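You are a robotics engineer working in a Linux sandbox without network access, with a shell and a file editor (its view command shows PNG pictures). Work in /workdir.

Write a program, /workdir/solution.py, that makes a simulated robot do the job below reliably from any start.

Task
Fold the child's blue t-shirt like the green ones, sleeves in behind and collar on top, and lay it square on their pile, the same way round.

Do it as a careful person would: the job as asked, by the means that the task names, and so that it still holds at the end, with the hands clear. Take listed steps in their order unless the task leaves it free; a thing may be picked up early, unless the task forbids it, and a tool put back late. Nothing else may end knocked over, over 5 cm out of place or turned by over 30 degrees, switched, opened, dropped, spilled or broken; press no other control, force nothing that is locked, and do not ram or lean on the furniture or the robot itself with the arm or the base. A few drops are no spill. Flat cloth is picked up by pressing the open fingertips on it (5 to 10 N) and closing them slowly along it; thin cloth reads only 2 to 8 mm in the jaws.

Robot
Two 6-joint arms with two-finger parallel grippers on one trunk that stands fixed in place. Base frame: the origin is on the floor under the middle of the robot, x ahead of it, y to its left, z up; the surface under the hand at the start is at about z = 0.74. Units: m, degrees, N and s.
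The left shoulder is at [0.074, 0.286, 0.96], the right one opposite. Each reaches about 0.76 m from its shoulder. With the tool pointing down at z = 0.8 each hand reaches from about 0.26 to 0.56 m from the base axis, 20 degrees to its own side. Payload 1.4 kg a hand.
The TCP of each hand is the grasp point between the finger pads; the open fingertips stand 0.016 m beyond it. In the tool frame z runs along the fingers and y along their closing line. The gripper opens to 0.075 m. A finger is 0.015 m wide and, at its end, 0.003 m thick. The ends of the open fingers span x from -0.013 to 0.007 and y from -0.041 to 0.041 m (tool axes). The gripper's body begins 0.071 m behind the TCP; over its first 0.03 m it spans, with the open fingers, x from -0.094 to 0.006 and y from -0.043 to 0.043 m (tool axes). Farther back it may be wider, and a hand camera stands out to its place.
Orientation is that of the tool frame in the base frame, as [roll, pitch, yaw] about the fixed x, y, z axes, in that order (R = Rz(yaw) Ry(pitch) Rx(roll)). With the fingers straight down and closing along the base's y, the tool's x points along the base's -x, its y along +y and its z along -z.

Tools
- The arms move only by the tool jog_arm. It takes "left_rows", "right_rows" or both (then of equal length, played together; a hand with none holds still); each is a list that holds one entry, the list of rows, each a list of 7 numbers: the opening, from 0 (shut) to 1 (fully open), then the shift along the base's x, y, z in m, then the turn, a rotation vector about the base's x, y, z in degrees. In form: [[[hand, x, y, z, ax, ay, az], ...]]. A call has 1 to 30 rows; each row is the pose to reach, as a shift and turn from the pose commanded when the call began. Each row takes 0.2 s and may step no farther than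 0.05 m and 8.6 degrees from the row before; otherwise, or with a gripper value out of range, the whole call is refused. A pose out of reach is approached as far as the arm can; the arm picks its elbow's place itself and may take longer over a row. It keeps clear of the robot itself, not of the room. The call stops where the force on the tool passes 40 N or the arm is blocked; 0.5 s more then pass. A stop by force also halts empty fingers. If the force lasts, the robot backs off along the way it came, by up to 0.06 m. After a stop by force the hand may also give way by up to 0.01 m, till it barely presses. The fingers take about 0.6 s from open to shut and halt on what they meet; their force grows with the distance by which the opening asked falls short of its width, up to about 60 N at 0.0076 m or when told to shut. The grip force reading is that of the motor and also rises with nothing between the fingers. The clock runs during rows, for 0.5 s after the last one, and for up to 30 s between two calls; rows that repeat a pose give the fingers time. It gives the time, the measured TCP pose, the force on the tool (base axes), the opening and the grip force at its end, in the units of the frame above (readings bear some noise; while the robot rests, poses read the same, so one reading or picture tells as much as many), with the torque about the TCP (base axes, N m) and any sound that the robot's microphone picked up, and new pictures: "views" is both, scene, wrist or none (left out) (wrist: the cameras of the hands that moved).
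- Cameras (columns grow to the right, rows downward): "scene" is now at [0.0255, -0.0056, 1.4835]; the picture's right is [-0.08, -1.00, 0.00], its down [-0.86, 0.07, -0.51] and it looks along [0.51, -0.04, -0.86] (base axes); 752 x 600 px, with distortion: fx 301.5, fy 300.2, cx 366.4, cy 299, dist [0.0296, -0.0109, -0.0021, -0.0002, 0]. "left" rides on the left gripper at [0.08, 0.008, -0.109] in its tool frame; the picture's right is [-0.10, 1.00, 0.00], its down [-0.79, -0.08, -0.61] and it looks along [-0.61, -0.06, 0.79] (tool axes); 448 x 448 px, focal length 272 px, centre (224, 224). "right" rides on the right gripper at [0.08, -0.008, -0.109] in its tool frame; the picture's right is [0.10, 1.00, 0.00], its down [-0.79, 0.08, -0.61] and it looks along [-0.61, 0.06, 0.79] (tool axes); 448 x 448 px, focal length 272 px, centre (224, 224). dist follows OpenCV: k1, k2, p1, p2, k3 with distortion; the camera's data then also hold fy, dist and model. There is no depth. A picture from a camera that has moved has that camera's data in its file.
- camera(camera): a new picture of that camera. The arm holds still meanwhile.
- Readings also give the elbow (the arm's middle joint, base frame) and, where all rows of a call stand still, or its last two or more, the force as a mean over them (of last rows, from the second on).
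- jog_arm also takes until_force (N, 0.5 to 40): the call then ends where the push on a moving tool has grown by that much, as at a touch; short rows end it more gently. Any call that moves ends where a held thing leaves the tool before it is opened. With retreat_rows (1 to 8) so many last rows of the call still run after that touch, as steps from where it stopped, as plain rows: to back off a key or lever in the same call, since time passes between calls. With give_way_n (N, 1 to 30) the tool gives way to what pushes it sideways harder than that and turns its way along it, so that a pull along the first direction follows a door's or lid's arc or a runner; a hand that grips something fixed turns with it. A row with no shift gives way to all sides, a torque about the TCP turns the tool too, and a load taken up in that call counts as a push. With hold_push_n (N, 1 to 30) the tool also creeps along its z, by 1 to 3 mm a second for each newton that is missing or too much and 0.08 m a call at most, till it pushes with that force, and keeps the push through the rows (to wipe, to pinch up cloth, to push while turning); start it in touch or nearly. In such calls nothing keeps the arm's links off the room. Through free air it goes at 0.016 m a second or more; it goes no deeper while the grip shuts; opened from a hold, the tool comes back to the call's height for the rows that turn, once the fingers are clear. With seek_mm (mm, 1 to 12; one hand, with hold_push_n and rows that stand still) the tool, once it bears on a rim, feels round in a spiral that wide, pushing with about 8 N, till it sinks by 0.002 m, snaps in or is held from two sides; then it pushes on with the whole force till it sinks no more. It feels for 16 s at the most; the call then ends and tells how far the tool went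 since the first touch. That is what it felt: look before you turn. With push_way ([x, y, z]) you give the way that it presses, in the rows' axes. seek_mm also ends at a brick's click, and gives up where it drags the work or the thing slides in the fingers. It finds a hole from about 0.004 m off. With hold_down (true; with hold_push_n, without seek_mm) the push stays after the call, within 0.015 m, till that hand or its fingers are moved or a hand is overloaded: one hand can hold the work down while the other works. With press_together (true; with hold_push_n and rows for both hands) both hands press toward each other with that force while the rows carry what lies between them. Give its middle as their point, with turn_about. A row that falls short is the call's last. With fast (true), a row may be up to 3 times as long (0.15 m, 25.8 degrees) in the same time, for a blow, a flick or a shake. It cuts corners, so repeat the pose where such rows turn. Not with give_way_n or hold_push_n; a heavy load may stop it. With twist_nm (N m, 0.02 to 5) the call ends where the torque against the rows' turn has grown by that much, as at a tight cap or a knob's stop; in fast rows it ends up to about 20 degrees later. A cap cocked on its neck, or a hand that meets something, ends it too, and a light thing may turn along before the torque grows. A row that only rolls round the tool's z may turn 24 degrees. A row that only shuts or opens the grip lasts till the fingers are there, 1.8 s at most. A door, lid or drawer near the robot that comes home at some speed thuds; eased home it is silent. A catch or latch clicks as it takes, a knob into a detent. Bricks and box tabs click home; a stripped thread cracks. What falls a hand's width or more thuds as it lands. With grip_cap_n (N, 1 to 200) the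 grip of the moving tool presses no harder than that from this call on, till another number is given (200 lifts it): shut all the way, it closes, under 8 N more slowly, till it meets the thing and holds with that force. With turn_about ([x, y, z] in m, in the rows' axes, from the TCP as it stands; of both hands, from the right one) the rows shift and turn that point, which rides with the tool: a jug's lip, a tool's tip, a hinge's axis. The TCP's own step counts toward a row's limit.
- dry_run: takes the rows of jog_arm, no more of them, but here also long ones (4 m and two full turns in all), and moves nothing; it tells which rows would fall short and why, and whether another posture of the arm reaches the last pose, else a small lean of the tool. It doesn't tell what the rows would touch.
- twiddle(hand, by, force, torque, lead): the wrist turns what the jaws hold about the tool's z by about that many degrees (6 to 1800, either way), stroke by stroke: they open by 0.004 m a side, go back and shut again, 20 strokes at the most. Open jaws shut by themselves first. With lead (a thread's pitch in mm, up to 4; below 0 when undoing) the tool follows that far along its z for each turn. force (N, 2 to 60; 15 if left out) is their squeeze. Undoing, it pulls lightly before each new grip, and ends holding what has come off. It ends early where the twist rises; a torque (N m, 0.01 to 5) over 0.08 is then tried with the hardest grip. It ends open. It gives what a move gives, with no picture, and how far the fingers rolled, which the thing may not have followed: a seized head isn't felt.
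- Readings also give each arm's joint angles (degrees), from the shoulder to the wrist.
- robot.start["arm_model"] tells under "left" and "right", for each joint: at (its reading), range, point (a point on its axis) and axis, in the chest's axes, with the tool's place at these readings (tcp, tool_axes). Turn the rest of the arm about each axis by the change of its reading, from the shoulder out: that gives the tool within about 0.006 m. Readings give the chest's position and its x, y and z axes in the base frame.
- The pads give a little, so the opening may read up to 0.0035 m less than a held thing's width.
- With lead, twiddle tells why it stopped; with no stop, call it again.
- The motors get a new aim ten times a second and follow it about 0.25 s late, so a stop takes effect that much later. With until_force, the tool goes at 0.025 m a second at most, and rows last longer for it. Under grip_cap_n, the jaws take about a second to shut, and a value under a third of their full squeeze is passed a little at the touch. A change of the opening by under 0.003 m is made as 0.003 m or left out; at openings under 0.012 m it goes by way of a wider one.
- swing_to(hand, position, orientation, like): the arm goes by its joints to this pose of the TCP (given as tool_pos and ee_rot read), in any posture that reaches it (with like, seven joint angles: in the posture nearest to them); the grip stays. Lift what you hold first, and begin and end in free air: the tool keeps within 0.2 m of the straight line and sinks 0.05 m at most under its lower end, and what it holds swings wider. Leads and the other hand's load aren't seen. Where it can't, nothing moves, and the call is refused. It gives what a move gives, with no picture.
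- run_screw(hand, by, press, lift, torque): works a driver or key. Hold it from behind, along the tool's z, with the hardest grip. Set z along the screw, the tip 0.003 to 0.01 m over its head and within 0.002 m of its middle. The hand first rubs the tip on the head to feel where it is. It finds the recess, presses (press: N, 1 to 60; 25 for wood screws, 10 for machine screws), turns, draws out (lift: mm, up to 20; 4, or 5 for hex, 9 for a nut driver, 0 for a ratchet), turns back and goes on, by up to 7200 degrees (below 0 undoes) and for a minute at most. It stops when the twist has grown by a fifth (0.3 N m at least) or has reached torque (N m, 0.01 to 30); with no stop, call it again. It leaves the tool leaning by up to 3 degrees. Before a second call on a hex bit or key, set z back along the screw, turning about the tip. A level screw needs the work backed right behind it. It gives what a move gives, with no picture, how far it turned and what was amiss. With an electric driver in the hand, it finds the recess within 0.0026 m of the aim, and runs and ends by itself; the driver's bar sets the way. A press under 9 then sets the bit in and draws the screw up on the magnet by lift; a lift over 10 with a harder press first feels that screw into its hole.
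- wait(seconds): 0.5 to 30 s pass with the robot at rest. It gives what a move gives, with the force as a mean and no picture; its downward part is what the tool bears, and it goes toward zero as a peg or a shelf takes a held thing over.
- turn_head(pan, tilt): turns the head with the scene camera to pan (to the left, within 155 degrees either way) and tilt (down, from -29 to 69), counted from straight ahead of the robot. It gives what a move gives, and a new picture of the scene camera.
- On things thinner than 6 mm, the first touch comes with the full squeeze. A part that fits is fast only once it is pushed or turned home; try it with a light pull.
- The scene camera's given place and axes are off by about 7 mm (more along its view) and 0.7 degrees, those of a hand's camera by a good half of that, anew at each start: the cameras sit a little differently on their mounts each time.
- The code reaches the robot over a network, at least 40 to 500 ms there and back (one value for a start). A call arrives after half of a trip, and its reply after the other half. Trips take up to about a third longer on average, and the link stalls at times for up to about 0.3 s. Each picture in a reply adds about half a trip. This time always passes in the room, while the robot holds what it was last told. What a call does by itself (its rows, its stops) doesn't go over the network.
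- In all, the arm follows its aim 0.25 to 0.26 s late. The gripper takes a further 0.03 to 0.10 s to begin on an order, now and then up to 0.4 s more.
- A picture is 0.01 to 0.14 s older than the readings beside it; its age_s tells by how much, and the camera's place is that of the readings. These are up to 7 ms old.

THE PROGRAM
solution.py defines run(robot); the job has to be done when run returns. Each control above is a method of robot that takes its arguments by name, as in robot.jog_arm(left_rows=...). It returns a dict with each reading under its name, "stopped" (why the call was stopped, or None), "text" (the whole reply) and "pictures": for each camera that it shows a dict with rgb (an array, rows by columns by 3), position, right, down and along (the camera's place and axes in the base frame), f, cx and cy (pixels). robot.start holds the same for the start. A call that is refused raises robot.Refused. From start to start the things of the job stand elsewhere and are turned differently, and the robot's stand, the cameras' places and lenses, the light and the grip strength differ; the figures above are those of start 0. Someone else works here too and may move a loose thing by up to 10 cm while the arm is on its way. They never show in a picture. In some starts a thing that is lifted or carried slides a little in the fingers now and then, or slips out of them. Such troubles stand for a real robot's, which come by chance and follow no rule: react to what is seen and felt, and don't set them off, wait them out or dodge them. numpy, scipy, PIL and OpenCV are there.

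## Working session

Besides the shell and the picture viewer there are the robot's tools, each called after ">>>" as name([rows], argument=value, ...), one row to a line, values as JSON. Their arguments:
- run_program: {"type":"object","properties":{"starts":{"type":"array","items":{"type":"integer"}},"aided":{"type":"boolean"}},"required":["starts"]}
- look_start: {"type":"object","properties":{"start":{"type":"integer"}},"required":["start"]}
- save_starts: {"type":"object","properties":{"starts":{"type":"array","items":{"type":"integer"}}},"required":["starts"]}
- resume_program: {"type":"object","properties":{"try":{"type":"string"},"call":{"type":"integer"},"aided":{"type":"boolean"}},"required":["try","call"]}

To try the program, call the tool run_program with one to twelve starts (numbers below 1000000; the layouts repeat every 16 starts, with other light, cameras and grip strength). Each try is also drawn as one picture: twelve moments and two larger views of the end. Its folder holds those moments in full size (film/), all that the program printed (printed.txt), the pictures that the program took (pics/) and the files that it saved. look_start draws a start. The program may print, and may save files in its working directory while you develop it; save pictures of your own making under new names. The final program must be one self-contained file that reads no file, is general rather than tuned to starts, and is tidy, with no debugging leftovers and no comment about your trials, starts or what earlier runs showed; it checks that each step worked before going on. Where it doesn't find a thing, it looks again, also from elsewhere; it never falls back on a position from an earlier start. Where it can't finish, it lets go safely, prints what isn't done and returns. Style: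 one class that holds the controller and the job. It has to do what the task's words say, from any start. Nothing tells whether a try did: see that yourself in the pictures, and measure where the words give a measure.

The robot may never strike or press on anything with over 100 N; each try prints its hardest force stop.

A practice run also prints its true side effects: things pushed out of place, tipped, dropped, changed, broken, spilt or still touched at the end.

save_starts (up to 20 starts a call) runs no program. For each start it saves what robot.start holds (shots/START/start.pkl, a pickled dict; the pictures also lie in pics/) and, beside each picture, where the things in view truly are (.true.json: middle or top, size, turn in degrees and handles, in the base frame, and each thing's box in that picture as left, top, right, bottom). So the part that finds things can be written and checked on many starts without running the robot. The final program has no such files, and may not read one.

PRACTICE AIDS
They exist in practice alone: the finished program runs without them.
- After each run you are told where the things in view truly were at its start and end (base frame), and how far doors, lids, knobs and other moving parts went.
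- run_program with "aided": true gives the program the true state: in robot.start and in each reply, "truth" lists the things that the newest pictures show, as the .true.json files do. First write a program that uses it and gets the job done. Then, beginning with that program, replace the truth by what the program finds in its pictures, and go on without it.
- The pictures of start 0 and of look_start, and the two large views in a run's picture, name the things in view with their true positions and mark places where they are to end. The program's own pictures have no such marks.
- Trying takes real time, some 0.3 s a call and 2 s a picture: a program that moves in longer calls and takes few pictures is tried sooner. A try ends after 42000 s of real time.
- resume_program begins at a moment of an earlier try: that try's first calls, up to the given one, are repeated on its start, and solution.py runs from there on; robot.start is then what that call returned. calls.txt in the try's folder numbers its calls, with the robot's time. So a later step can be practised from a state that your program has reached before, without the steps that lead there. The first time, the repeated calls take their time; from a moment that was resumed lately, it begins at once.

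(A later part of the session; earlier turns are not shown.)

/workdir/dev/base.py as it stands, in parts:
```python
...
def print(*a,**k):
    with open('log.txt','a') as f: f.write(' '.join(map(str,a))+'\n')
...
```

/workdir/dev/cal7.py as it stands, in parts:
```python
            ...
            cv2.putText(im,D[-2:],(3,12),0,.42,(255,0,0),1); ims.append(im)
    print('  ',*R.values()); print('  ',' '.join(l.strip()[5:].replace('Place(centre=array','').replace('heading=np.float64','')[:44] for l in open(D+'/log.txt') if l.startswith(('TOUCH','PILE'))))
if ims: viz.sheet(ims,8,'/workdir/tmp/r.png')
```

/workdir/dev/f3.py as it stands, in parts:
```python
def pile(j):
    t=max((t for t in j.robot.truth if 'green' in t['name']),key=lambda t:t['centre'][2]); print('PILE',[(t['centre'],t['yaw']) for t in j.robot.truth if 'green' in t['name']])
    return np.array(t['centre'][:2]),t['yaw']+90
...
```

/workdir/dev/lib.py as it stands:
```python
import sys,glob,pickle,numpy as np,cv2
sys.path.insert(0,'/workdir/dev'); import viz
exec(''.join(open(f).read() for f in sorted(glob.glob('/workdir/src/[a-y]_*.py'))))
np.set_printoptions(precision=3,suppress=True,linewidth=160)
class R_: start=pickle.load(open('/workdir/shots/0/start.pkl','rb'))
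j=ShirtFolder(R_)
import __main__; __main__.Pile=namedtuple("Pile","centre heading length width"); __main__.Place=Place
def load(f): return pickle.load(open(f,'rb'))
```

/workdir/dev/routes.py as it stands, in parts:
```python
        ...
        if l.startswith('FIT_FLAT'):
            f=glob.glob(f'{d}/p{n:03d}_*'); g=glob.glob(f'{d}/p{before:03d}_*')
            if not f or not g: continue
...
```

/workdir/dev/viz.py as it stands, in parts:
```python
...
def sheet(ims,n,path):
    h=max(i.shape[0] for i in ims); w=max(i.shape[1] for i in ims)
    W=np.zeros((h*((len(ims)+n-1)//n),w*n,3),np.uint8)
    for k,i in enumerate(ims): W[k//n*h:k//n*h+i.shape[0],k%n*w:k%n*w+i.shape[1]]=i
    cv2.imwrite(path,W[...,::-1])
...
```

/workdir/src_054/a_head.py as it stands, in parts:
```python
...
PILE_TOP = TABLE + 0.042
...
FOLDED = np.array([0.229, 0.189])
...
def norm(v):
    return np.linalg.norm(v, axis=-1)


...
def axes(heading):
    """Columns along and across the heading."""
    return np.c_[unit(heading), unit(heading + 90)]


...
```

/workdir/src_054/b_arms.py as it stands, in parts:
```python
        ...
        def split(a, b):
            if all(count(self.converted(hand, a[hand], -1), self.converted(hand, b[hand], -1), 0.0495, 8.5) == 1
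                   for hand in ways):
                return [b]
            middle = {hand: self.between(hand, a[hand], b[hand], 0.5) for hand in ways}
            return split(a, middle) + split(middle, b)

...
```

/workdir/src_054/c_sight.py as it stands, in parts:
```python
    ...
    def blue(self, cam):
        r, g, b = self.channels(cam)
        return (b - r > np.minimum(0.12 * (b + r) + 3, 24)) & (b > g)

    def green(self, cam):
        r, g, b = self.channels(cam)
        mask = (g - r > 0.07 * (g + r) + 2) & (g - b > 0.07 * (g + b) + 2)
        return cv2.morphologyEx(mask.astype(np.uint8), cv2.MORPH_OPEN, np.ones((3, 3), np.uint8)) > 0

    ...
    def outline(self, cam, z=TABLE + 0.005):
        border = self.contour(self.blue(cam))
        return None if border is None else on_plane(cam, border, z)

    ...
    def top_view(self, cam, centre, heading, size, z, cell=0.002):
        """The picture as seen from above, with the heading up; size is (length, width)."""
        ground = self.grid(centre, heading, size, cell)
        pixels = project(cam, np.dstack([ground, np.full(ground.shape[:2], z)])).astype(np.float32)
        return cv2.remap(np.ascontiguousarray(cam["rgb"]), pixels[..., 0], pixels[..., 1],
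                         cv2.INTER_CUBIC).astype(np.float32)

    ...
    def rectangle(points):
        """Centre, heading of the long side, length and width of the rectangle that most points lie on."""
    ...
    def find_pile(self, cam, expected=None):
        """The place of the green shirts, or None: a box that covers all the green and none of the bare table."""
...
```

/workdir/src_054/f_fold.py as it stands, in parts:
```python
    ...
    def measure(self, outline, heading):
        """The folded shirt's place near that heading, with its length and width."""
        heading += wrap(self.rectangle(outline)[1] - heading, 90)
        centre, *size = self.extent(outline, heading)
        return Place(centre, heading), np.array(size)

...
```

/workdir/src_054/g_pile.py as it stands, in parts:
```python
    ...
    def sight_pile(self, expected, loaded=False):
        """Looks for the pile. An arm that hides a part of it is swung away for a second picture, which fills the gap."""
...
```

View /workdir/tmp/r.png

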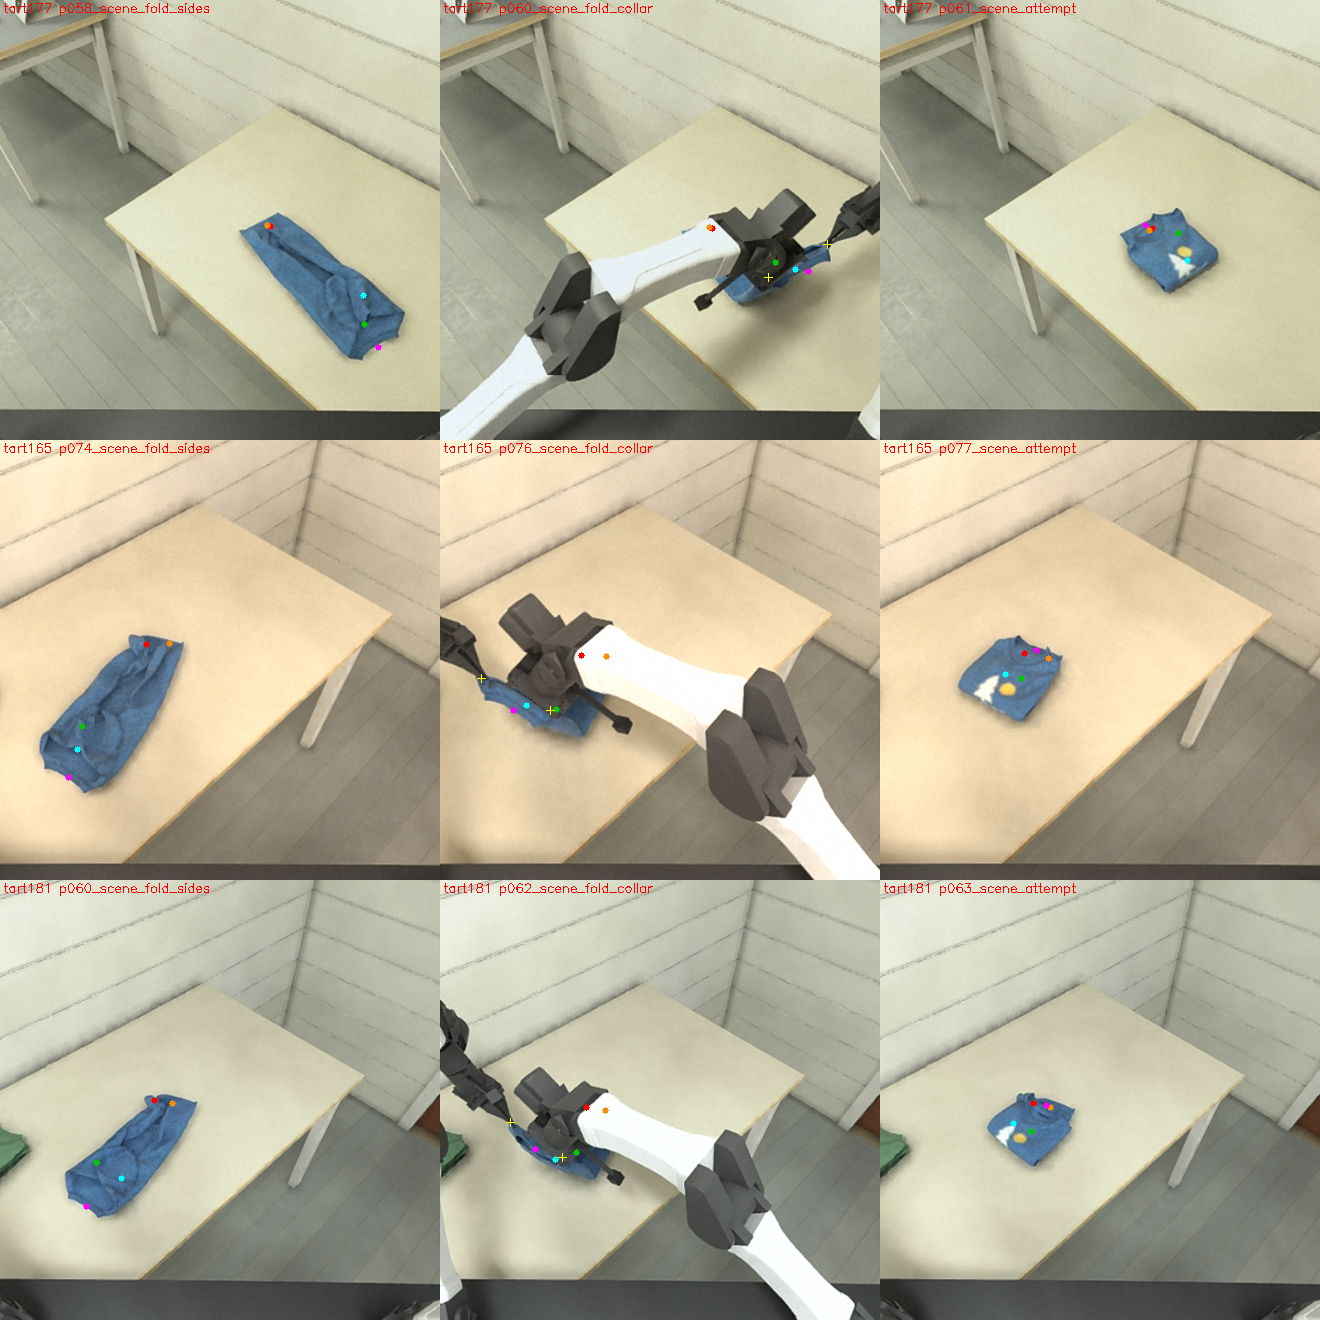

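```bash
cd /workdir && cat dev/end.py; python dev/end.py 054; cat > dev/slide.py <<'EOF'
import sys,glob,re,ast,numpy as np
for run in sys.argv[1:]:
  for d in sorted(glob.glob(f'/workdir/runs/{run}_*')):
    K=[]; T=[]; w=0
    for l in open(d+'/log.txt'):
        if m:=re.match(r'\s+pic(\d+) truth (\[\[.*?\]\])',l):
            K.append(np.array(ast.literal_eval(m[2])))
            if w:
                w=0; a=K[-4][:2,:2].mean(0)-K[-4][4,:2]; L=np.linalg.norm(a); a/=L
                print(d[-12:],'len',round(L*1e3),'back',round(1e3*(0.11-(T[-2]-T[-4])@a)),'slide',[round(1e3*(k-K[-4])[:2,:2].mean(0)@a) for k in K[-2:]],'travel',round(1e3*(T[-1]-T[-4])@a),'neck-hem',round(1e3*(K[-1][4,:2]-K[-1][:2,:2].mean(0))@a))
        if 'fold_collar' in l[:20] and not l.startswith('let_go') and len(P:=re.findall(r'\|\w \[(.*?)\]',l))==2: T.append(np.mean([np.array(p.split(),float)[:2] for p in P],0))
        if l.startswith('FOLD_COLLAR') and 'None' not in l: w=1
EOF
python dev/slide.py 042 052 054
```

```text
"""end.py RUN: the true end states"""
import sys,glob; exec(open('/workdir/dev/lib.py').read())
for d in sorted(glob.glob(f'/workdir/runs/{sys.argv[1]}_*')):
    F=sorted(glob.glob(d+'/p*scene*.pkl'))
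    if not F: continue
    c0,c=load(F[0]),load(F[-1])
    G0=[t for t in c0['truth'] if 'green' in t['name']]; G=[t for t in c['truth'] if 'green' in t['name']]; B=[t for t in c['truth'] if 'blue' in t['name']]
    if not G or not B: print(d[-7:],'no truth'); continue
    B=B[0]; g=G[0]; A=axes(g['yaw']+90); loc=lambda P:np.round((np.array(P)[...,:2]-g['centre'][:2])@A*1000).astype(int).tolist()
    print(d[-7:],'corners',sorted(loc(B['corners'])),'neck',loc(B['neck']),'ctr',loc(B['centre']),'top',B['top_z'],B['lies_open'],'| greens',[(round(float(norm(np.array(a['centre'][:2])-b['centre'][:2]))*1000),wrap(a['yaw']-b['yaw'])) for a,b in zip(G,G0)],'low',loc(G[-1]['centre']),G[-1]['yaw']-g['yaw'])
tart150 corners [[-114, 80], [-113, -93], [87, -112], [88, 60]] neck [93, -7] ctr [-19, -6] top 0.819 0.28 | greens [(21, 4.0), (26, 9.0)] low [-2, -6] 3.0
tart151 corners [[-111, 86], [-103, -91], [82, 106], [90, -83]] neck [99, 24] ctr [-16, 1] top 0.816 0.27 | greens [(12, 4.0), (14, 6.0)] low [0, 10] -1.0
tart153 corners [[-109, 89], [-98, -95], [75, 103], [94, -93]] neck [102, 33] ctr [-14, 6] top 0.821 0.29 | greens [(7, 4.0), (9, 5.0)] low [1, 9] -2.0
tart156 no truth
tart157 corners [[82, 348], [87, 535], [272, 539], [292, 367]] neck [243, 430] ctr [178, 443] top 0.797 0.27 | greens [] low [-2, 1] -2.0
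tart160 corners [[-118, 83], [-115, -91], [74, 101], [83, -82]] neck [92, 17] ctr [-25, 0] top 0.822 0.27 | greens [(1, 0.0), (4, 1.0)] low [3, 9] -1.0
tart161 corners [[-92, 96], [-83, -80], [88, -90], [88, 97]] neck [109, 9] ctr [-10, 3] top 0.826 0.27 | greens [(403, 83.0), (398, 84.0)] low [-2, -2] -2.0
tart163 corners [[-114, 80], [-111, -82], [77, 98], [85, -99]] neck [100, 8] ctr [-16, 5] top 0.82 0.29 | greens [] low [0, 0] 0.0
tart164 corners [[-121, -91], [-104, 94], [60, -100], [86, 67]] neck [91, -16] ctr [-24, -7] top 0.822 0.27 | greens [(19, -14.0)] low [-2, -2] 0.0
tart165 corners [[-36, -557], [-9, -187], [318, -553], [352, -249]] neck [-85, -383] ctr [114, -391] top 0.764 0.91 | greens [] low [-5, 0] -3.0
tart177 corners [[-201, 429], [-64, 761], [118, 308], [223, 656]] neck [-56, 310] ctr [2, 500] top 0.769 0.89 | greens [(0, 0.0), (0, 0.0)] low [-1, 3] -3.0
tart181 no truth
/042_start80 len 404 back 9 slide [-21, -7] travel 386 neck-hem 65
/042_start81 len 391 back 41 slide [-56, -50] travel 313 neck-hem 12
/042_start81 len 407 back 5 slide [-12, -11] travel 330 neck-hem 10
/042_start82 len 408 back 11 slide [-22, -4] travel 385 neck-hem 53
/042_start83 len 411 back 47 slide [-64, -40] travel 366 neck-hem 64
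/042_start84 len 385 back 51 slide [-57, -39] travel 357 neck-hem 70
/042_start85 len 392 back 32 slide [-43, -40] travel 311 neck-hem 9
/042_start86 len 408 back 54 slide [-59, -47] travel 351 neck-hem 59
/042_start88 len 399 back 12 slide [-17, 0] travel 392 neck-hem 67
/042_start89 len 403 back 4 slide [-12, 2] travel 383 neck-hem 50
/042_start89 len 398 back 12 slide [-14, 11] travel 382 neck-hem 54
/042_start93 len 396 back 10 slide [-17, -4] travel 374 neck-hem 67
/042_start93 len 405 back 17 slide [-28, -13] travel 377 neck-hem 59
/042_start94 len 413 back 4 slide [-25, -12] travel 401 neck-hem 58
/042_start95 len 414 back 18 slide [-23, -1] travel 372 neck-hem 51
052_start118 len 399 back 50 slide [-64, -51] travel 351 neck-hem 60
052_start118 len 398 back 52 slide [-60, -43] travel 339 neck-hem 36
052_start118 len 395 back 44 slide [-51, -28] travel 361 neck-hem 58
052_start121 len 401 back 5 slide [-14, -4] travel 363 neck-hem 63
052_start121 len 404 back 4 slide [-18, -1] travel 395 neck-hem 64
052_start121 len 405 back 28 slide [-37, -8] travel 371 neck-hem 33
052_start123 len 402 back 16 slide [-24, 2] travel 359 neck-hem 38
052_start123 len 403 back 2 slide [-10, -1] travel 370 neck-hem 42
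052_start123 len 358 back 48 slide [-53, -33] travel 345 neck-hem 87
052_start124 len 409 back 13 slide [-25, -7] travel 386 neck-hem 51
052_start125 len 394 back 32 slide [-43, -26] travel 357 neck-hem 47
052_start125 len 388 back 32 slide [-35, -11] travel 364 neck-hem 52
052_start125 len 390 back 23 slide [-29, -7] travel 372 neck-hem 46
052_start126 len 406 back 6 slide [-11, -3] travel 391 neck-hem 57
052_start126 len 408 back 24 slide [-27, 3] travel 393 neck-hem 41
052_start126 len 391 back 24 slide [-38, -14] travel 372 neck-hem 52
052_start127 len 407 back 1 slide [-22, -2] travel 382 neck-hem 54
052_start127 len 405 back 2 slide [-11, -2] travel 354 neck-hem 17
052_start129 len 401 back 2 slide [-20, -5] travel 336 neck-hem 10
052_start129 len 383 back 1 slide [-9, 5] travel 347 neck-hem 15
052_start131 len 406 back 34 slide [-44, -20] travel 354 neck-hem 57
052_start131 len 397 back 43 slide [-55, -40] travel 341 neck-hem 45
052_start131 len 406 back 40 slide [-48, -26] travel 352 neck-hem 41
052_start133 len 403 back 35 slide [-43, -40] travel 297 neck-hem 2
052_start145 len 399 back 16 slide [-13, -11] travel 311 neck-hem -4
052_start145 len 405 back 15 slide [-16, -12] travel 310 neck-hem 5
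052_start145 len 376 back 22 slide [-26, -2] travel 382 neck-hem 76
052_start149 len 388 back 34 slide [-44, -39] travel 308 neck-hem 21
054_start150 len 393 back 53 slide [-59, -46] travel 326 neck-hem 57
054_start151 len 410 back 19 slide [-32, -14] travel 380 neck-hem 52
054_start153 len 408 back 27 slide [-34, -10] travel 383 neck-hem 50
054_start156 len 407 back 22 slide [-34, -10] travel 373 neck-hem 51
054_start156 len 403 back 25 slide [-36, -10] travel 392 neck-hem 59
054_start157 len 399 back 23 slide [-32, -16] travel 400 neck-hem 70
054_start157 len 405 back 18 slide [-26, -17] travel 367 neck-hem 12
054_start160 len 408 back 11 slide [-14, -5] travel 378 neck-hem 53
054_start160 len 408 back 18 slide [-30, -9] travel 381 neck-hem 55
054_start161 len 404 back 1 slide [-6, -6] travel 316 neck-hem 2
054_start161 len 407 back 11 slide [-18, 10] travel 395 neck-hem 46
054_start163 len 401 back 29 slide [-37, -19] travel 358 neck-hem 59
054_start164 len 400 back 49 slide [-57, -37] travel 351 neck-hem 58
054_start165 len 394 back 35 slide [-42, -38] travel 285 neck-hem 11
054_start177 len 403 back 1 slide [-13, -12] travel 325 neck-hem 12
054_start181 len 385 back 35 slide [-37, -16] travel 297 neck-hem -12
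```

View /workdir/tmp/r.png

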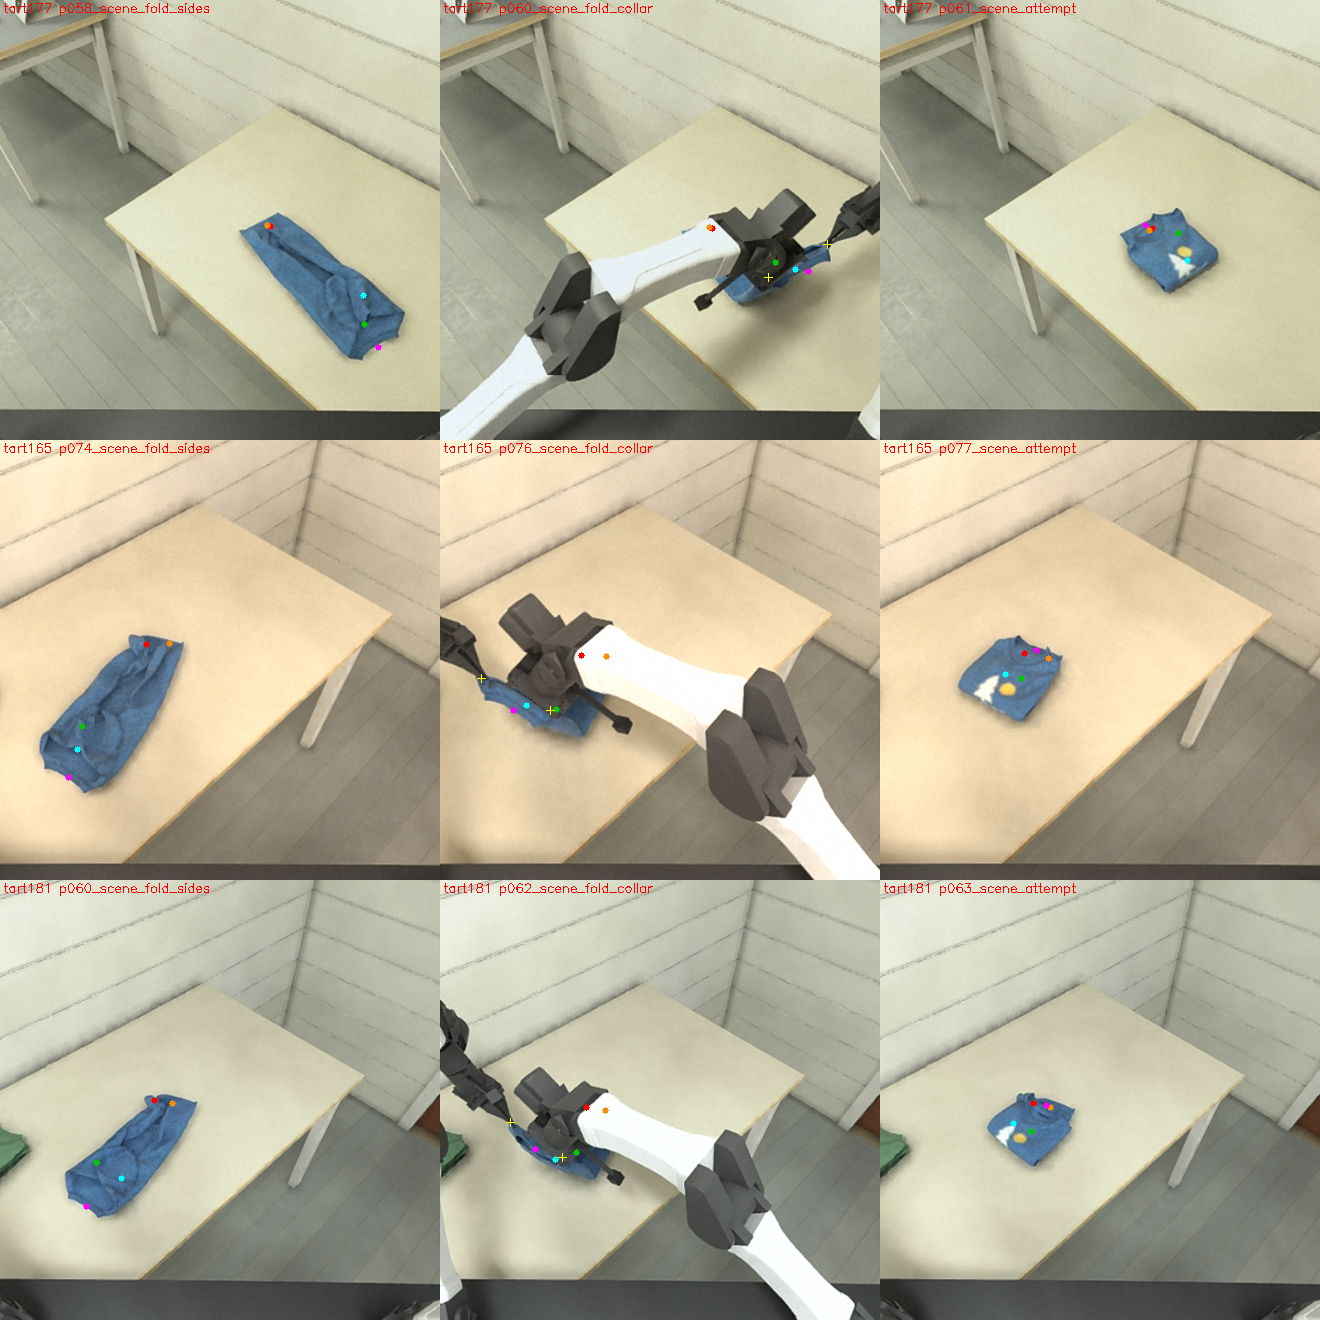

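```bash
cd /workdir && cat > dev/mis.py <<'EOF'
"""mis.py RUNS: parts of misplacement, by the estimated and by the true pile"""
import sys,glob,re,ast; exec(open('/workdir/dev/lib.py').read()); ims=[]
def parts(pile):
    outlines=[j.outline(j.cam,PILE_TOP+z) for z in (0.006,0.02)]; local=(np.array(outlines)-pile[0])@axes(pile[1])
    e=np.c_[local.max(axis=1),-local.min(axis=1)].min(axis=0)-np.tile(FOLDED/2,2)
    return np.round(np.r_[e*1000,j.measure(outlines[0],pile[1])[0].heading-pile[1]]).astype(int)
for run in sys.argv[1:]:
  for d in sorted(glob.glob(f'/workdir/runs/{run}_*')):
    last=None
    for l in open(d+'/log.txt'):
        if m:=re.match(r'\s+pic(\d+)',l): n=int(m[1])
        if m:=re.match(r'SIGHT_PILE.*centre=\(\[\s*(\S+?)\s*,\s*(\S+?)\s*\]\), heading=(\S+?)\)',l): P=(np.array([float(m[1]),float(m[2])]),float(m[3]))
        if l.startswith('END'): break
        if l.startswith('MISPL'):
            for f in glob.glob(f'{d}/p{n:03d}_*'):
                c=j.cam=load(f); G=sorted([t for t in c['truth'] if 'green' in t['name']],key=lambda t:-t['centre'][2]); B=[t for t in c['truth'] if 'blue' in t['name']][0]
                o=f"{d[-12:]} {n} {l.split()[1][:4]} far,left,near,right,skew {parts(P)}"
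                if G:
                    T=(np.array(G[0]['centre'][:2]),G[0]['yaw']+90); C=(np.array(B['corners']+[B['neck']])[:,:2]-T[0])@axes(T[1])
                    o+=f" by true pile {parts(T)} true corners {np.round(1000*(np.r_[C.max(0),-C.min(0)]-np.tile(FOLDED/2,2))).astype(int)}"
                print(o,B.get('size'))
                im=np.ascontiguousarray(j.top_view(c,*P,(0.33,0.33),PILE_TOP+0.01,0.0012).clip(0,255).astype(np.uint8)); a=((0.165-FOLDED/2)/0.0012).astype(int)[::-1]; cv2.rectangle(im,tuple(a.tolist()),tuple((275-a).tolist()),(255,0,0),1); cv2.putText(im,d[-3:],(3,12),0,.5,(255,0,0),1); ims.append(im)
viz.sheet(ims,6,'/workdir/tmp/r.png')
EOF
python dev/mis.py 054; python - <<'EOF'
exec(open('/workdir/dev/lib.py').read())
c=load(sorted(glob.glob('/workdir/runs/054_start151/p*.pkl'))[-1]); print(c['truth'])
EOF
```

```text
054_start150 54 0.72 far,left,near,right,skew [-19  -5   0  10  -2] None
054_start150 67 1.01 far,left,near,right,skew [-25  11   6   6  -8] by true pile [-22   3  -2  -1  -2] true corners [-21 -15  -1  18] None
054_start151 63 0.60 far,left,near,right,skew [-14  10  -5  -8   2] None
054_start151 66 0.97 far,left,near,right,skew [-19  17  -2 -13   1] by true pile [-14  13  -5  -6   3] true corners [-15  11  -3  -4] None
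054_start153 61 0.61 far,left,near,right,skew [-9 11 -3  1  3] None
054_start153 64 1.08 far,left,near,right,skew [-12  19  -1 -11   4] by true pile [-17   6   3   0   3] true corners [-13   8  -6   1] None
054_start156 61 0.95 far,left,near,right,skew [-15  16  -2   4   1] None
054_start156 106 0.87 far,left,near,right,skew [-21   3   5  15  -1] None
054_start157 75 0.95 far,left,near,right,skew [-10   8  -2  16   1] None
054_start160 68 0.48 far,left,near,right,skew [-14   8  -4   5   0] None
054_start160 107 0.80 far,left,near,right,skew [-22   5   4  -7   2] None
054_start160 110 0.98 far,left,near,right,skew [-27  11  10  -4   2] by true pile [-28  10  12  -2   2] true corners [-23   7   4  -4] None
054_start161 105 0.59 far,left,near,right,skew [ -8  10 -10   0   0] by true pile [  5  11 -23  -2   1] true corners [ -5   3 -23  -4] None
054_start163 56 0.55 far,left,near,right,skew [-15   7   3   8   2] None
054_start163 65 0.98 far,left,near,right,skew [-27  14   9  -4  -1] by true pile [-25   6   7   4   0] true corners [-15   3   0   4] None
054_start164 69 0.65 far,left,near,right,skew [-17  -4   3  11  -5] None
054_start164 80 0.81 far,left,near,right,skew [-15   8   6   1  -7] by true pile [-11  -1   1   5  -4] true corners [-24  -1   6   5] None
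[{'name': 'blue t-shirt', 'centre': [0.452, -0.36, 0.796], 'corners': [[0.379, -0.463, 0.788], [0.569, -0.429, 0.797], [0.534, -0.243, 0.781], [0.346, -0.289, 0.803]], 'top_z': 0.816, 'own_corners': [[0.517, -0.384, 0.787], [0.517, -0.342, 0.795], [0.503, -0.377, 0.793], [0.506, -0.393, 0.804]], 'lies_open': 0.27, 'neck': [0.563, -0.321, 0.783]}, {'name': 'folded green t-shirt', 'centre': [0.468, -0.359, 0.771], 'size': [0.189, 0.229, 0.021], 'yaw': -82.0, 'tilt': 0, 'foot_top_z': [0.761, 0.782]}, {'name': 'folded green t-shirt', 'centre': [0.467, -0.349, 0.75], 'size': [0.189, 0.229, 0.021], 'yaw': -83.0, 'tilt': 0, 'foot_top_z': [0.738, 0.762]}]
```

View /workdir/tmp/r.png

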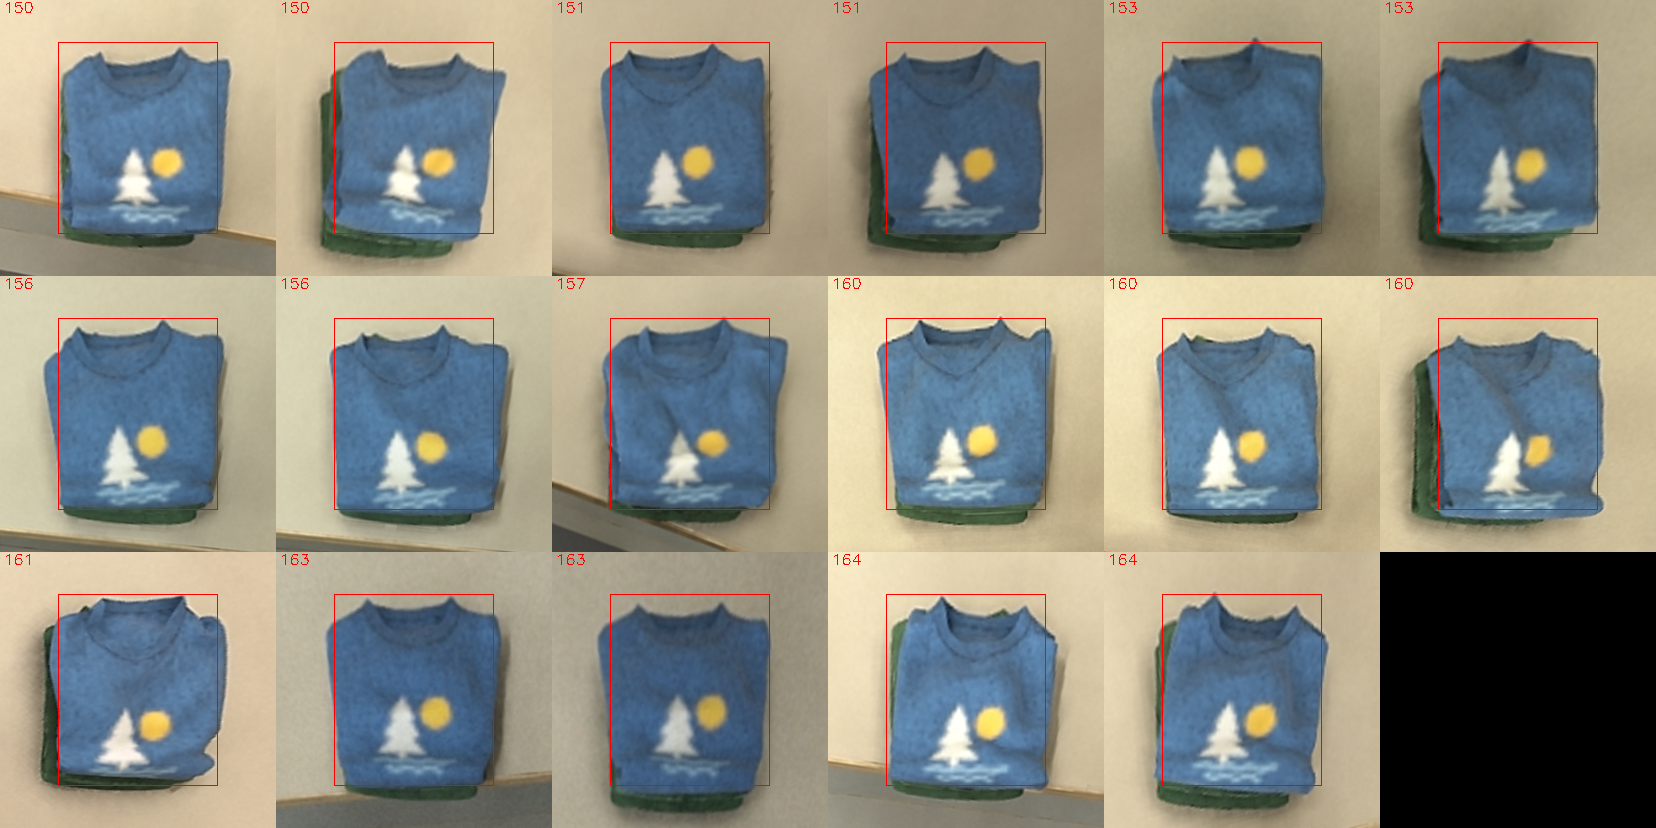

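```bash
cd /workdir && for s in 150 163 164 161; do echo == $s; grep "^TABLE\|^SLIDE_PILE\|^PUSH_PILE\|^SIGHT\|^FETCH\|^END" runs/054_start$s/log.txt | uniq | awk '/^TABLE/{print} {a[NR]=$0} END{for(i=NR-19;i<=NR;i++)print a[i]}' | sed 's/Place(centre=//g; s/heading=//g' | cut -c1-150 | awk '/SLIDE|PUSH/{f=1} f||/TABLE/'; done; python dev/pushes.py 054
```

```text
== 150
TABLE (0.0, 0.289) [0.309 0.   ] -0.0
SLIDE_PILE [([ 0.374, -0.019]), 7.533)] ([ 0.374, -0.019]), 7.533)
SIGHT_PILE  ([ 0.362, -0.024]), 11.361)
FETCH_PILE  True
SIGHT_PILE  ([ 0.367, -0.033]), 11.002)
PUSH_PILE [([ 0.509, -0.402]), -16.466)] ([ 0.471, -0.305]), 20.810)
SIGHT_PILE  ([ 0.45 , -0.319]), 20.075)
PUSH_PILE [([ 0.509, -0.402]), -16.466)] ([ 0.498, -0.466]), 6.058)
SIGHT_PILE  ([ 0.483, -0.453]), 6.738)
PUSH_PILE [([ 0.509, -0.402]), -16.466)] ([ 0.488, -0.478]), 4.987)
SIGHT_PILE  ([ 0.487, -0.476]), 12.254)
PUSH_PILE [([ 0.509, -0.402]), -16.466)] ([ 0.489, -0.402]), -5.528)
SIGHT_PILE  ([ 0.483, -0.416]), 0.033)
PUSH_PILE [([ 0.509, -0.402]), -16.466)] ([ 0.488, -0.457]), 3.374)
SIGHT_PILE  ([ 0.487, -0.458]), 3.510)
PUSH_PILE [([ 0.509, -0.402]), -16.466)] ([ 0.495, -0.4  ]), -10.363)
SIGHT_PILE  ([ 0.489, -0.418]), -8.188)
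SIGHT_PILE  ([ 0.489, -0.418]), -8.153)
END ([ 0.489, -0.418]), -8.153) ([ 0.509, -0.402]), -16.466)
== 163
TABLE (0.0, 0.285) [0.305 0.   ] -0.0
SLIDE_PILE [([ 0.532, -0.39 ]), -0.0)] ([ 0.532, -0.39 ]), 0.0)
SIGHT_PILE  ([ 0.526, -0.39 ]), 2.025)
SIGHT_PILE  ([ 0.526, -0.39 ]), 2.156)
SIGHT_PILE  ([ 0.526, -0.39 ]), 2.075)
SIGHT_PILE  ([ 0.527, -0.39 ]), 1.904)
SIGHT_PILE  ([ 0.526, -0.39 ]), 1.976)
SLIDE_PILE [([0.393, 0.022]), -2.882)] ([0.393, 0.022]), -2.882)
SIGHT_PILE  ([0.385, 0.011]), -5.718)
FETCH_PILE  True
SIGHT_PILE  ([0.388, 0.008]), -8.225)
PUSH_PILE [([ 0.532, -0.32 ]), -6.013)] ([ 0.457, -0.169]), 40.763)
SIGHT_PILE  ([ 0.455, -0.186]), 38.392)
PUSH_PILE [([ 0.532, -0.32 ]), -6.013)] ([ 0.528, -0.323]), 7.986)
SIGHT_PILE  ([ 0.505, -0.33 ]), 3.751)
PUSH_PILE [([ 0.532, -0.32 ]), -6.013)] ([ 0.498, -0.385]), -9.228)
SIGHT_PILE  ([ 0.491, -0.387]), -17.085)
PUSH_PILE [([ 0.532, -0.32 ]), -6.013)] ([ 0.522, -0.316]), -20.013)
SIGHT_PILE  ([ 0.518, -0.323]), -18.646)
SIGHT_PILE  ([ 0.518, -0.321]), -16.296)
END ([ 0.518, -0.321]), -16.296) ([ 0.532, -0.32 ]), -6.013)
== 164
TABLE (1.0, 0.293) [0.313 0.   ] -0.0
SLIDE_PILE [([ 0.387, -0.004]), 3.745)] ([ 0.387, -0.004]), 3.745)
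SIGHT_PILE  ([ 0.377, -0.011]), 7.664)
FETCH_PILE  True
SIGHT_PILE  ([ 0.38 , -0.019]), 6.476)
PUSH_PILE [([ 0.493, -0.292]), -2.334)] ([ 0.394, -0.064]), 19.568)
SIGHT_PILE  ([ 0.393, -0.071]), 19.473)
PUSH_PILE [([ 0.493, -0.292]), -2.334)] ([ 0.479, -0.298]), 11.665)
SIGHT_PILE  ([ 0.458, -0.306]), 10.788)
PUSH_PILE [([ 0.493, -0.292]), -2.334)] ([ 0.468, -0.355]), 2.444)
SIGHT_PILE  ([ 0.46 , -0.357]), 3.555)
PUSH_PILE [([ 0.493, -0.292]), -2.334)] ([ 0.47 , -0.309]), -16.470)
SIGHT_PILE  ([ 0.468, -0.323]), -14.100)
PUSH_PILE [([ 0.493, -0.292]), -2.334)] ([ 0.481, -0.288]), -16.334)
SIGHT_PILE  ([ 0.474, -0.3  ]), -14.982)
SIGHT_PILE  ([ 0.474, -0.3  ]), -15.126)
END ([ 0.474, -0.3  ]), -15.126) ([ 0.493, -0.292]), -2.334)
== 161
TABLE (-43.0, 0.293) [ 0.322 -0.36 ] 28.08
SLIDE_PILE [([ 0.44 , -0.341]), 40.225)] ([ 0.44 , -0.341]), 40.225)
SIGHT_PILE  ([ 0.425, -0.341]), -143.388)
SLIDE_PILE [([ 0.44 , -0.341]), 40.225)] ([ 0.44 , -0.341]), -319.774)
SIGHT_PILE  ([ 0.498, -0.35 ]), 155.315)
SLIDE_PILE [([ 0.44 , -0.341]), 40.225)] ([ 0.44 , -0.341]), 40.225)
SIGHT_PILE  ([ 0.452, -0.325]), 91.957)
SLIDE_PILE [([ 0.44 , -0.341]), 40.225)] ([ 0.44 , -0.341]), 40.225)
SIGHT_PILE  ([ 0.427, -0.328]), 40.822)
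FETCH_PILE  True
054_start150 57 T start err [ 5 -4  1] | plan [ 104 -272   10] true [  77 -292    8] | seen err [11  2  2] res 1 r 
054_start150 59 T start err [13 -2  2] | plan [  48 -147  -14] true [  38 -150  -17] | seen err [ 8 14  6] res 1 r 
054_start150 61 T start err [ 8 14  5] | plan [  5 -25  -2] true [  5 -24   5] | seen err [ 7 15  6] res 1 r 
054_start150 63 T start err [ 6 18  6] | plan [  2  74 -18] true [ -6  75 -13] | seen err [8 3 7] res 1 r 
054_start150 65 T start err [7 2 7] | plan [  5 -41   3] true [  2 -43   4] | seen err [9 3 7] res 1 r 
054_start150 67 T start err [9 4 7] | plan [  8  58 -14] true [  6  45 -10] | seen err [ 5 -1  6] res 1 r 
054_start151 66 T start err [6 0 4] | plan [ 102 -332   -7] true [  95 -333   -4] | seen err [ 5 -5  2] res 1 r 
054_start153 64 T start err [ 0 -4  1] | plan [  71 -342    6] true [  73 -336    5] | seen err [ -3 -12  -1] res 1 r 
054_start156 65 T start err [-2  3  0] | plan [   0 -362   -4] true [  -3 -363   -7] | seen err [ 4 -2  0] res 1 r 
054_start157 79 T start err [9 0 1] | plan [  31 -319  -21] true [  42 -327  -20] | seen err [11  0 -1] res 1 r 
054_start160 72 T start err [ 1 -2  0] | plan [   0 -367    2] true [   0 -370    3] | seen err [-2 -5 -1] res 1 r 
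054_start160 110 T start err [ 0 -1  4] | plan [ 118 -488    0] true [ 127 -489    4] | seen err [-1 -2  1] res 0 r 
054_start163 59 ? start err [0 0 0] | plan [  69 -177   49] true [  63 -193   46] | seen err [ 4 -1  1] res 0 r 
054_start163 61 T start err [ 6 -4 -1] | plan [  73 -137  -30] true [  55 -140  -35] | seen err [ 1 -8  0] res 1 r 
054_start163 63 T start err [ 1 -8 -1] | plan [ -7 -55 -13] true [-11 -56 -21] | seen err [-2 -9 -1] res 1 r 
054_start163 65 T start err [-2 -8 -1] | plan [31 71 -3] true [26 64 -3] | seen err [-1 -8  0] res 1 r 
054_start164 72 ? start err [0 0 0] | plan [ 14 -45  13] true [ 12 -53  11] | seen err [1 1 2] res 1 r 
054_start164 74 T start err [ 6 -4  2] | plan [  86 -227   -8] true [  63 -237   -7] | seen err [ 8 -2  1] res 1 r 
054_start164 76 T start err [ 9 -2  0] | plan [ 10 -49  -8] true [  4 -50  -9] | seen err [ 7 -3  2] res 1 r 
054_start164 78 T start err [ 6 -3  3] | plan [ 10  48 -20] true [ 10  37 -19] | seen err [ 4 -6  4] res 1 r 
054_start164 80 T start err [ 5 -6  3] | plan [13 35 -2] true [ 8 23  0] | seen err [ 3 -6  2] res 1 r 
```

```bash
cd /workdir && for s in 161 177; do grep "^SIGHT" runs/054_start$s/log.txt | head -12 | cut -c1-80; done; cat > /tmp/t.py <<'EOF'
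exec(open('/workdir/dev/lib.py').read()); ims=[]
old=j.collar
def col(c,p):
    r=old(c,p); print('   ',p.centre,round(p.heading),round(float(r),2)); return r
j.collar=col
for d in ['054_start161','054_start177','052_start129','052_start145','042_start81','046_start97','046_start113']:
    F=sorted(glob.glob(f'/workdir/runs/{d}/p*sight_pile.pkl'))[:2]
    if len(F)<2: continue
    c,e=map(load,F); c=dict(c,rgb=np.where((j.green(c)|j.blue(c))[...,None],c['rgb'],e['rgb']))
    print(d,j.find_pile(c))
    for k in (load(F[0]),e,c): ims.append(np.ascontiguousarray(j.top_view(k,np.array([0.137,-0.625]),-44,(0.33,0.33),PILE_TOP-0.01,0.0015).clip(0,255).astype(np.uint8)))
viz.sheet(ims,6,'/workdir/tmp/r.png')
EOF
python /tmp/t.py
```

```text
SIGHT_PILE  Place(centre=([ 0.139, -0.619]), heading=136.762)
SIGHT_PILE  Place(centre=([ 0.139, -0.62 ]), heading=137.825)
SIGHT_PILE  Place(centre=([ 0.139, -0.619]), heading=136.367)
SIGHT_PILE  Place(centre=([ 0.139, -0.62 ]), heading=137.611)
SIGHT_PILE  Place(centre=([ 0.139, -0.62 ]), heading=137.901)
SIGHT_PILE  Place(centre=([ 0.139, -0.62 ]), heading=137.897)
SIGHT_PILE  Place(centre=([ 0.139, -0.619]), heading=136.496)
SIGHT_PILE  Place(centre=([ 0.139, -0.619]), heading=137.745)
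SIGHT_PILE  Place(centre=([ 0.139, -0.62 ]), heading=137.546)
SIGHT_PILE  Place(centre=([ 0.139, -0.619]), heading=136.422)
SIGHT_PILE  Place(centre=([ 0.139, -0.619]), heading=136.354)
SIGHT_PILE  Place(centre=([ 0.14 , -0.619]), heading=136.255)
SIGHT_PILE  Place(centre=([ 0.147, -0.618]), heading=-45.388)
SIGHT_PILE  Place(centre=([ 0.147, -0.618]), heading=-45.402)
SIGHT_PILE  Place(centre=([ 0.147, -0.618]), heading=-45.413)
SIGHT_PILE  Place(centre=([ 0.147, -0.619]), heading=-45.168)
SIGHT_PILE  Place(centre=([ 0.147, -0.618]), heading=-45.388)
SIGHT_PILE  Place(centre=([ 0.147, -0.618]), heading=-45.118)
SIGHT_PILE  Place(centre=([ 0.147, -0.618]), heading=-45.402)
SIGHT_PILE  Place(centre=([ 0.148, -0.619]), heading=-44.404)
SIGHT_PILE  Place(centre=([ 0.147, -0.618]), heading=-45.328)
SIGHT_PILE  Place(centre=([ 0.147, -0.618]), heading=-45.237)
SIGHT_PILE  Place(centre=([ 0.147, -0.619]), heading=-45.159)
SIGHT_PILE  Place(centre=([ 0.147, -0.618]), heading=-45.263)
    [ 0.135 -0.617] 38 0.37
    [ 0.125 -0.624] -142 0.04
    [ 0.139 -0.619] 137 0.42
    [ 0.148 -0.628] -43 0.04
054_start161 Place(centre=array([ 0.139, -0.619]), heading=np.float64(136.76256477324318))
    [ 0.153 -0.598] 45 0.44
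    [ 0.144 -0.606] -135 0.24
    [ 0.139 -0.609] 135 0.5
    [ 0.147 -0.618] -45 0.72
054_start177 Place(centre=array([ 0.147, -0.618]), heading=np.float64(-45.38813162746226))
    [ 0.137 -0.63 ] 48 0.47
    [ 0.129 -0.639] -132 0.21
    [ 0.139 -0.616] 133 0.52
    [ 0.147 -0.625] -47 0.74
052_start129 Place(centre=array([ 0.147, -0.625]), heading=np.float64(-46.86804377624878))
    [ 0.152 -0.599] 47 0.48
    [ 0.143 -0.607] -133 0.31
    [ 0.138 -0.612] 136 0.44
    [ 0.147 -0.62 ] -44 0.71
052_start145 Place(centre=array([ 0.147, -0.62 ]), heading=np.float64(-43.517823713198254))
    [ 0.149 -0.592] 46 0.37
    [ 0.141 -0.6  ] -134 0.24
    [ 0.135 -0.605] 133 0.4
    [ 0.143 -0.614] -47 0.29
042_start81 Place(centre=array([ 0.135, -0.605]), heading=np.float64(133.18833187841074))
    [ 0.133 -0.627] 46 0.45
    [ 0.124 -0.636] -134 0.11
    [ 0.138 -0.616] 135 0.48
    [ 0.147 -0.625] -45 0.77
046_start97 Place(centre=array([ 0.147, -0.625]), heading=np.float64(-45.42287622111087))
    [ 0.153 -0.596] 45 0.45
    [ 0.144 -0.604] -135 0.3
    [ 0.14  -0.608] 134 0.51
    [ 0.148 -0.617] -46 0.74
046_start113 Place(centre=array([ 0.148, -0.617]), heading=np.float64(-46.23090906019411))
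```

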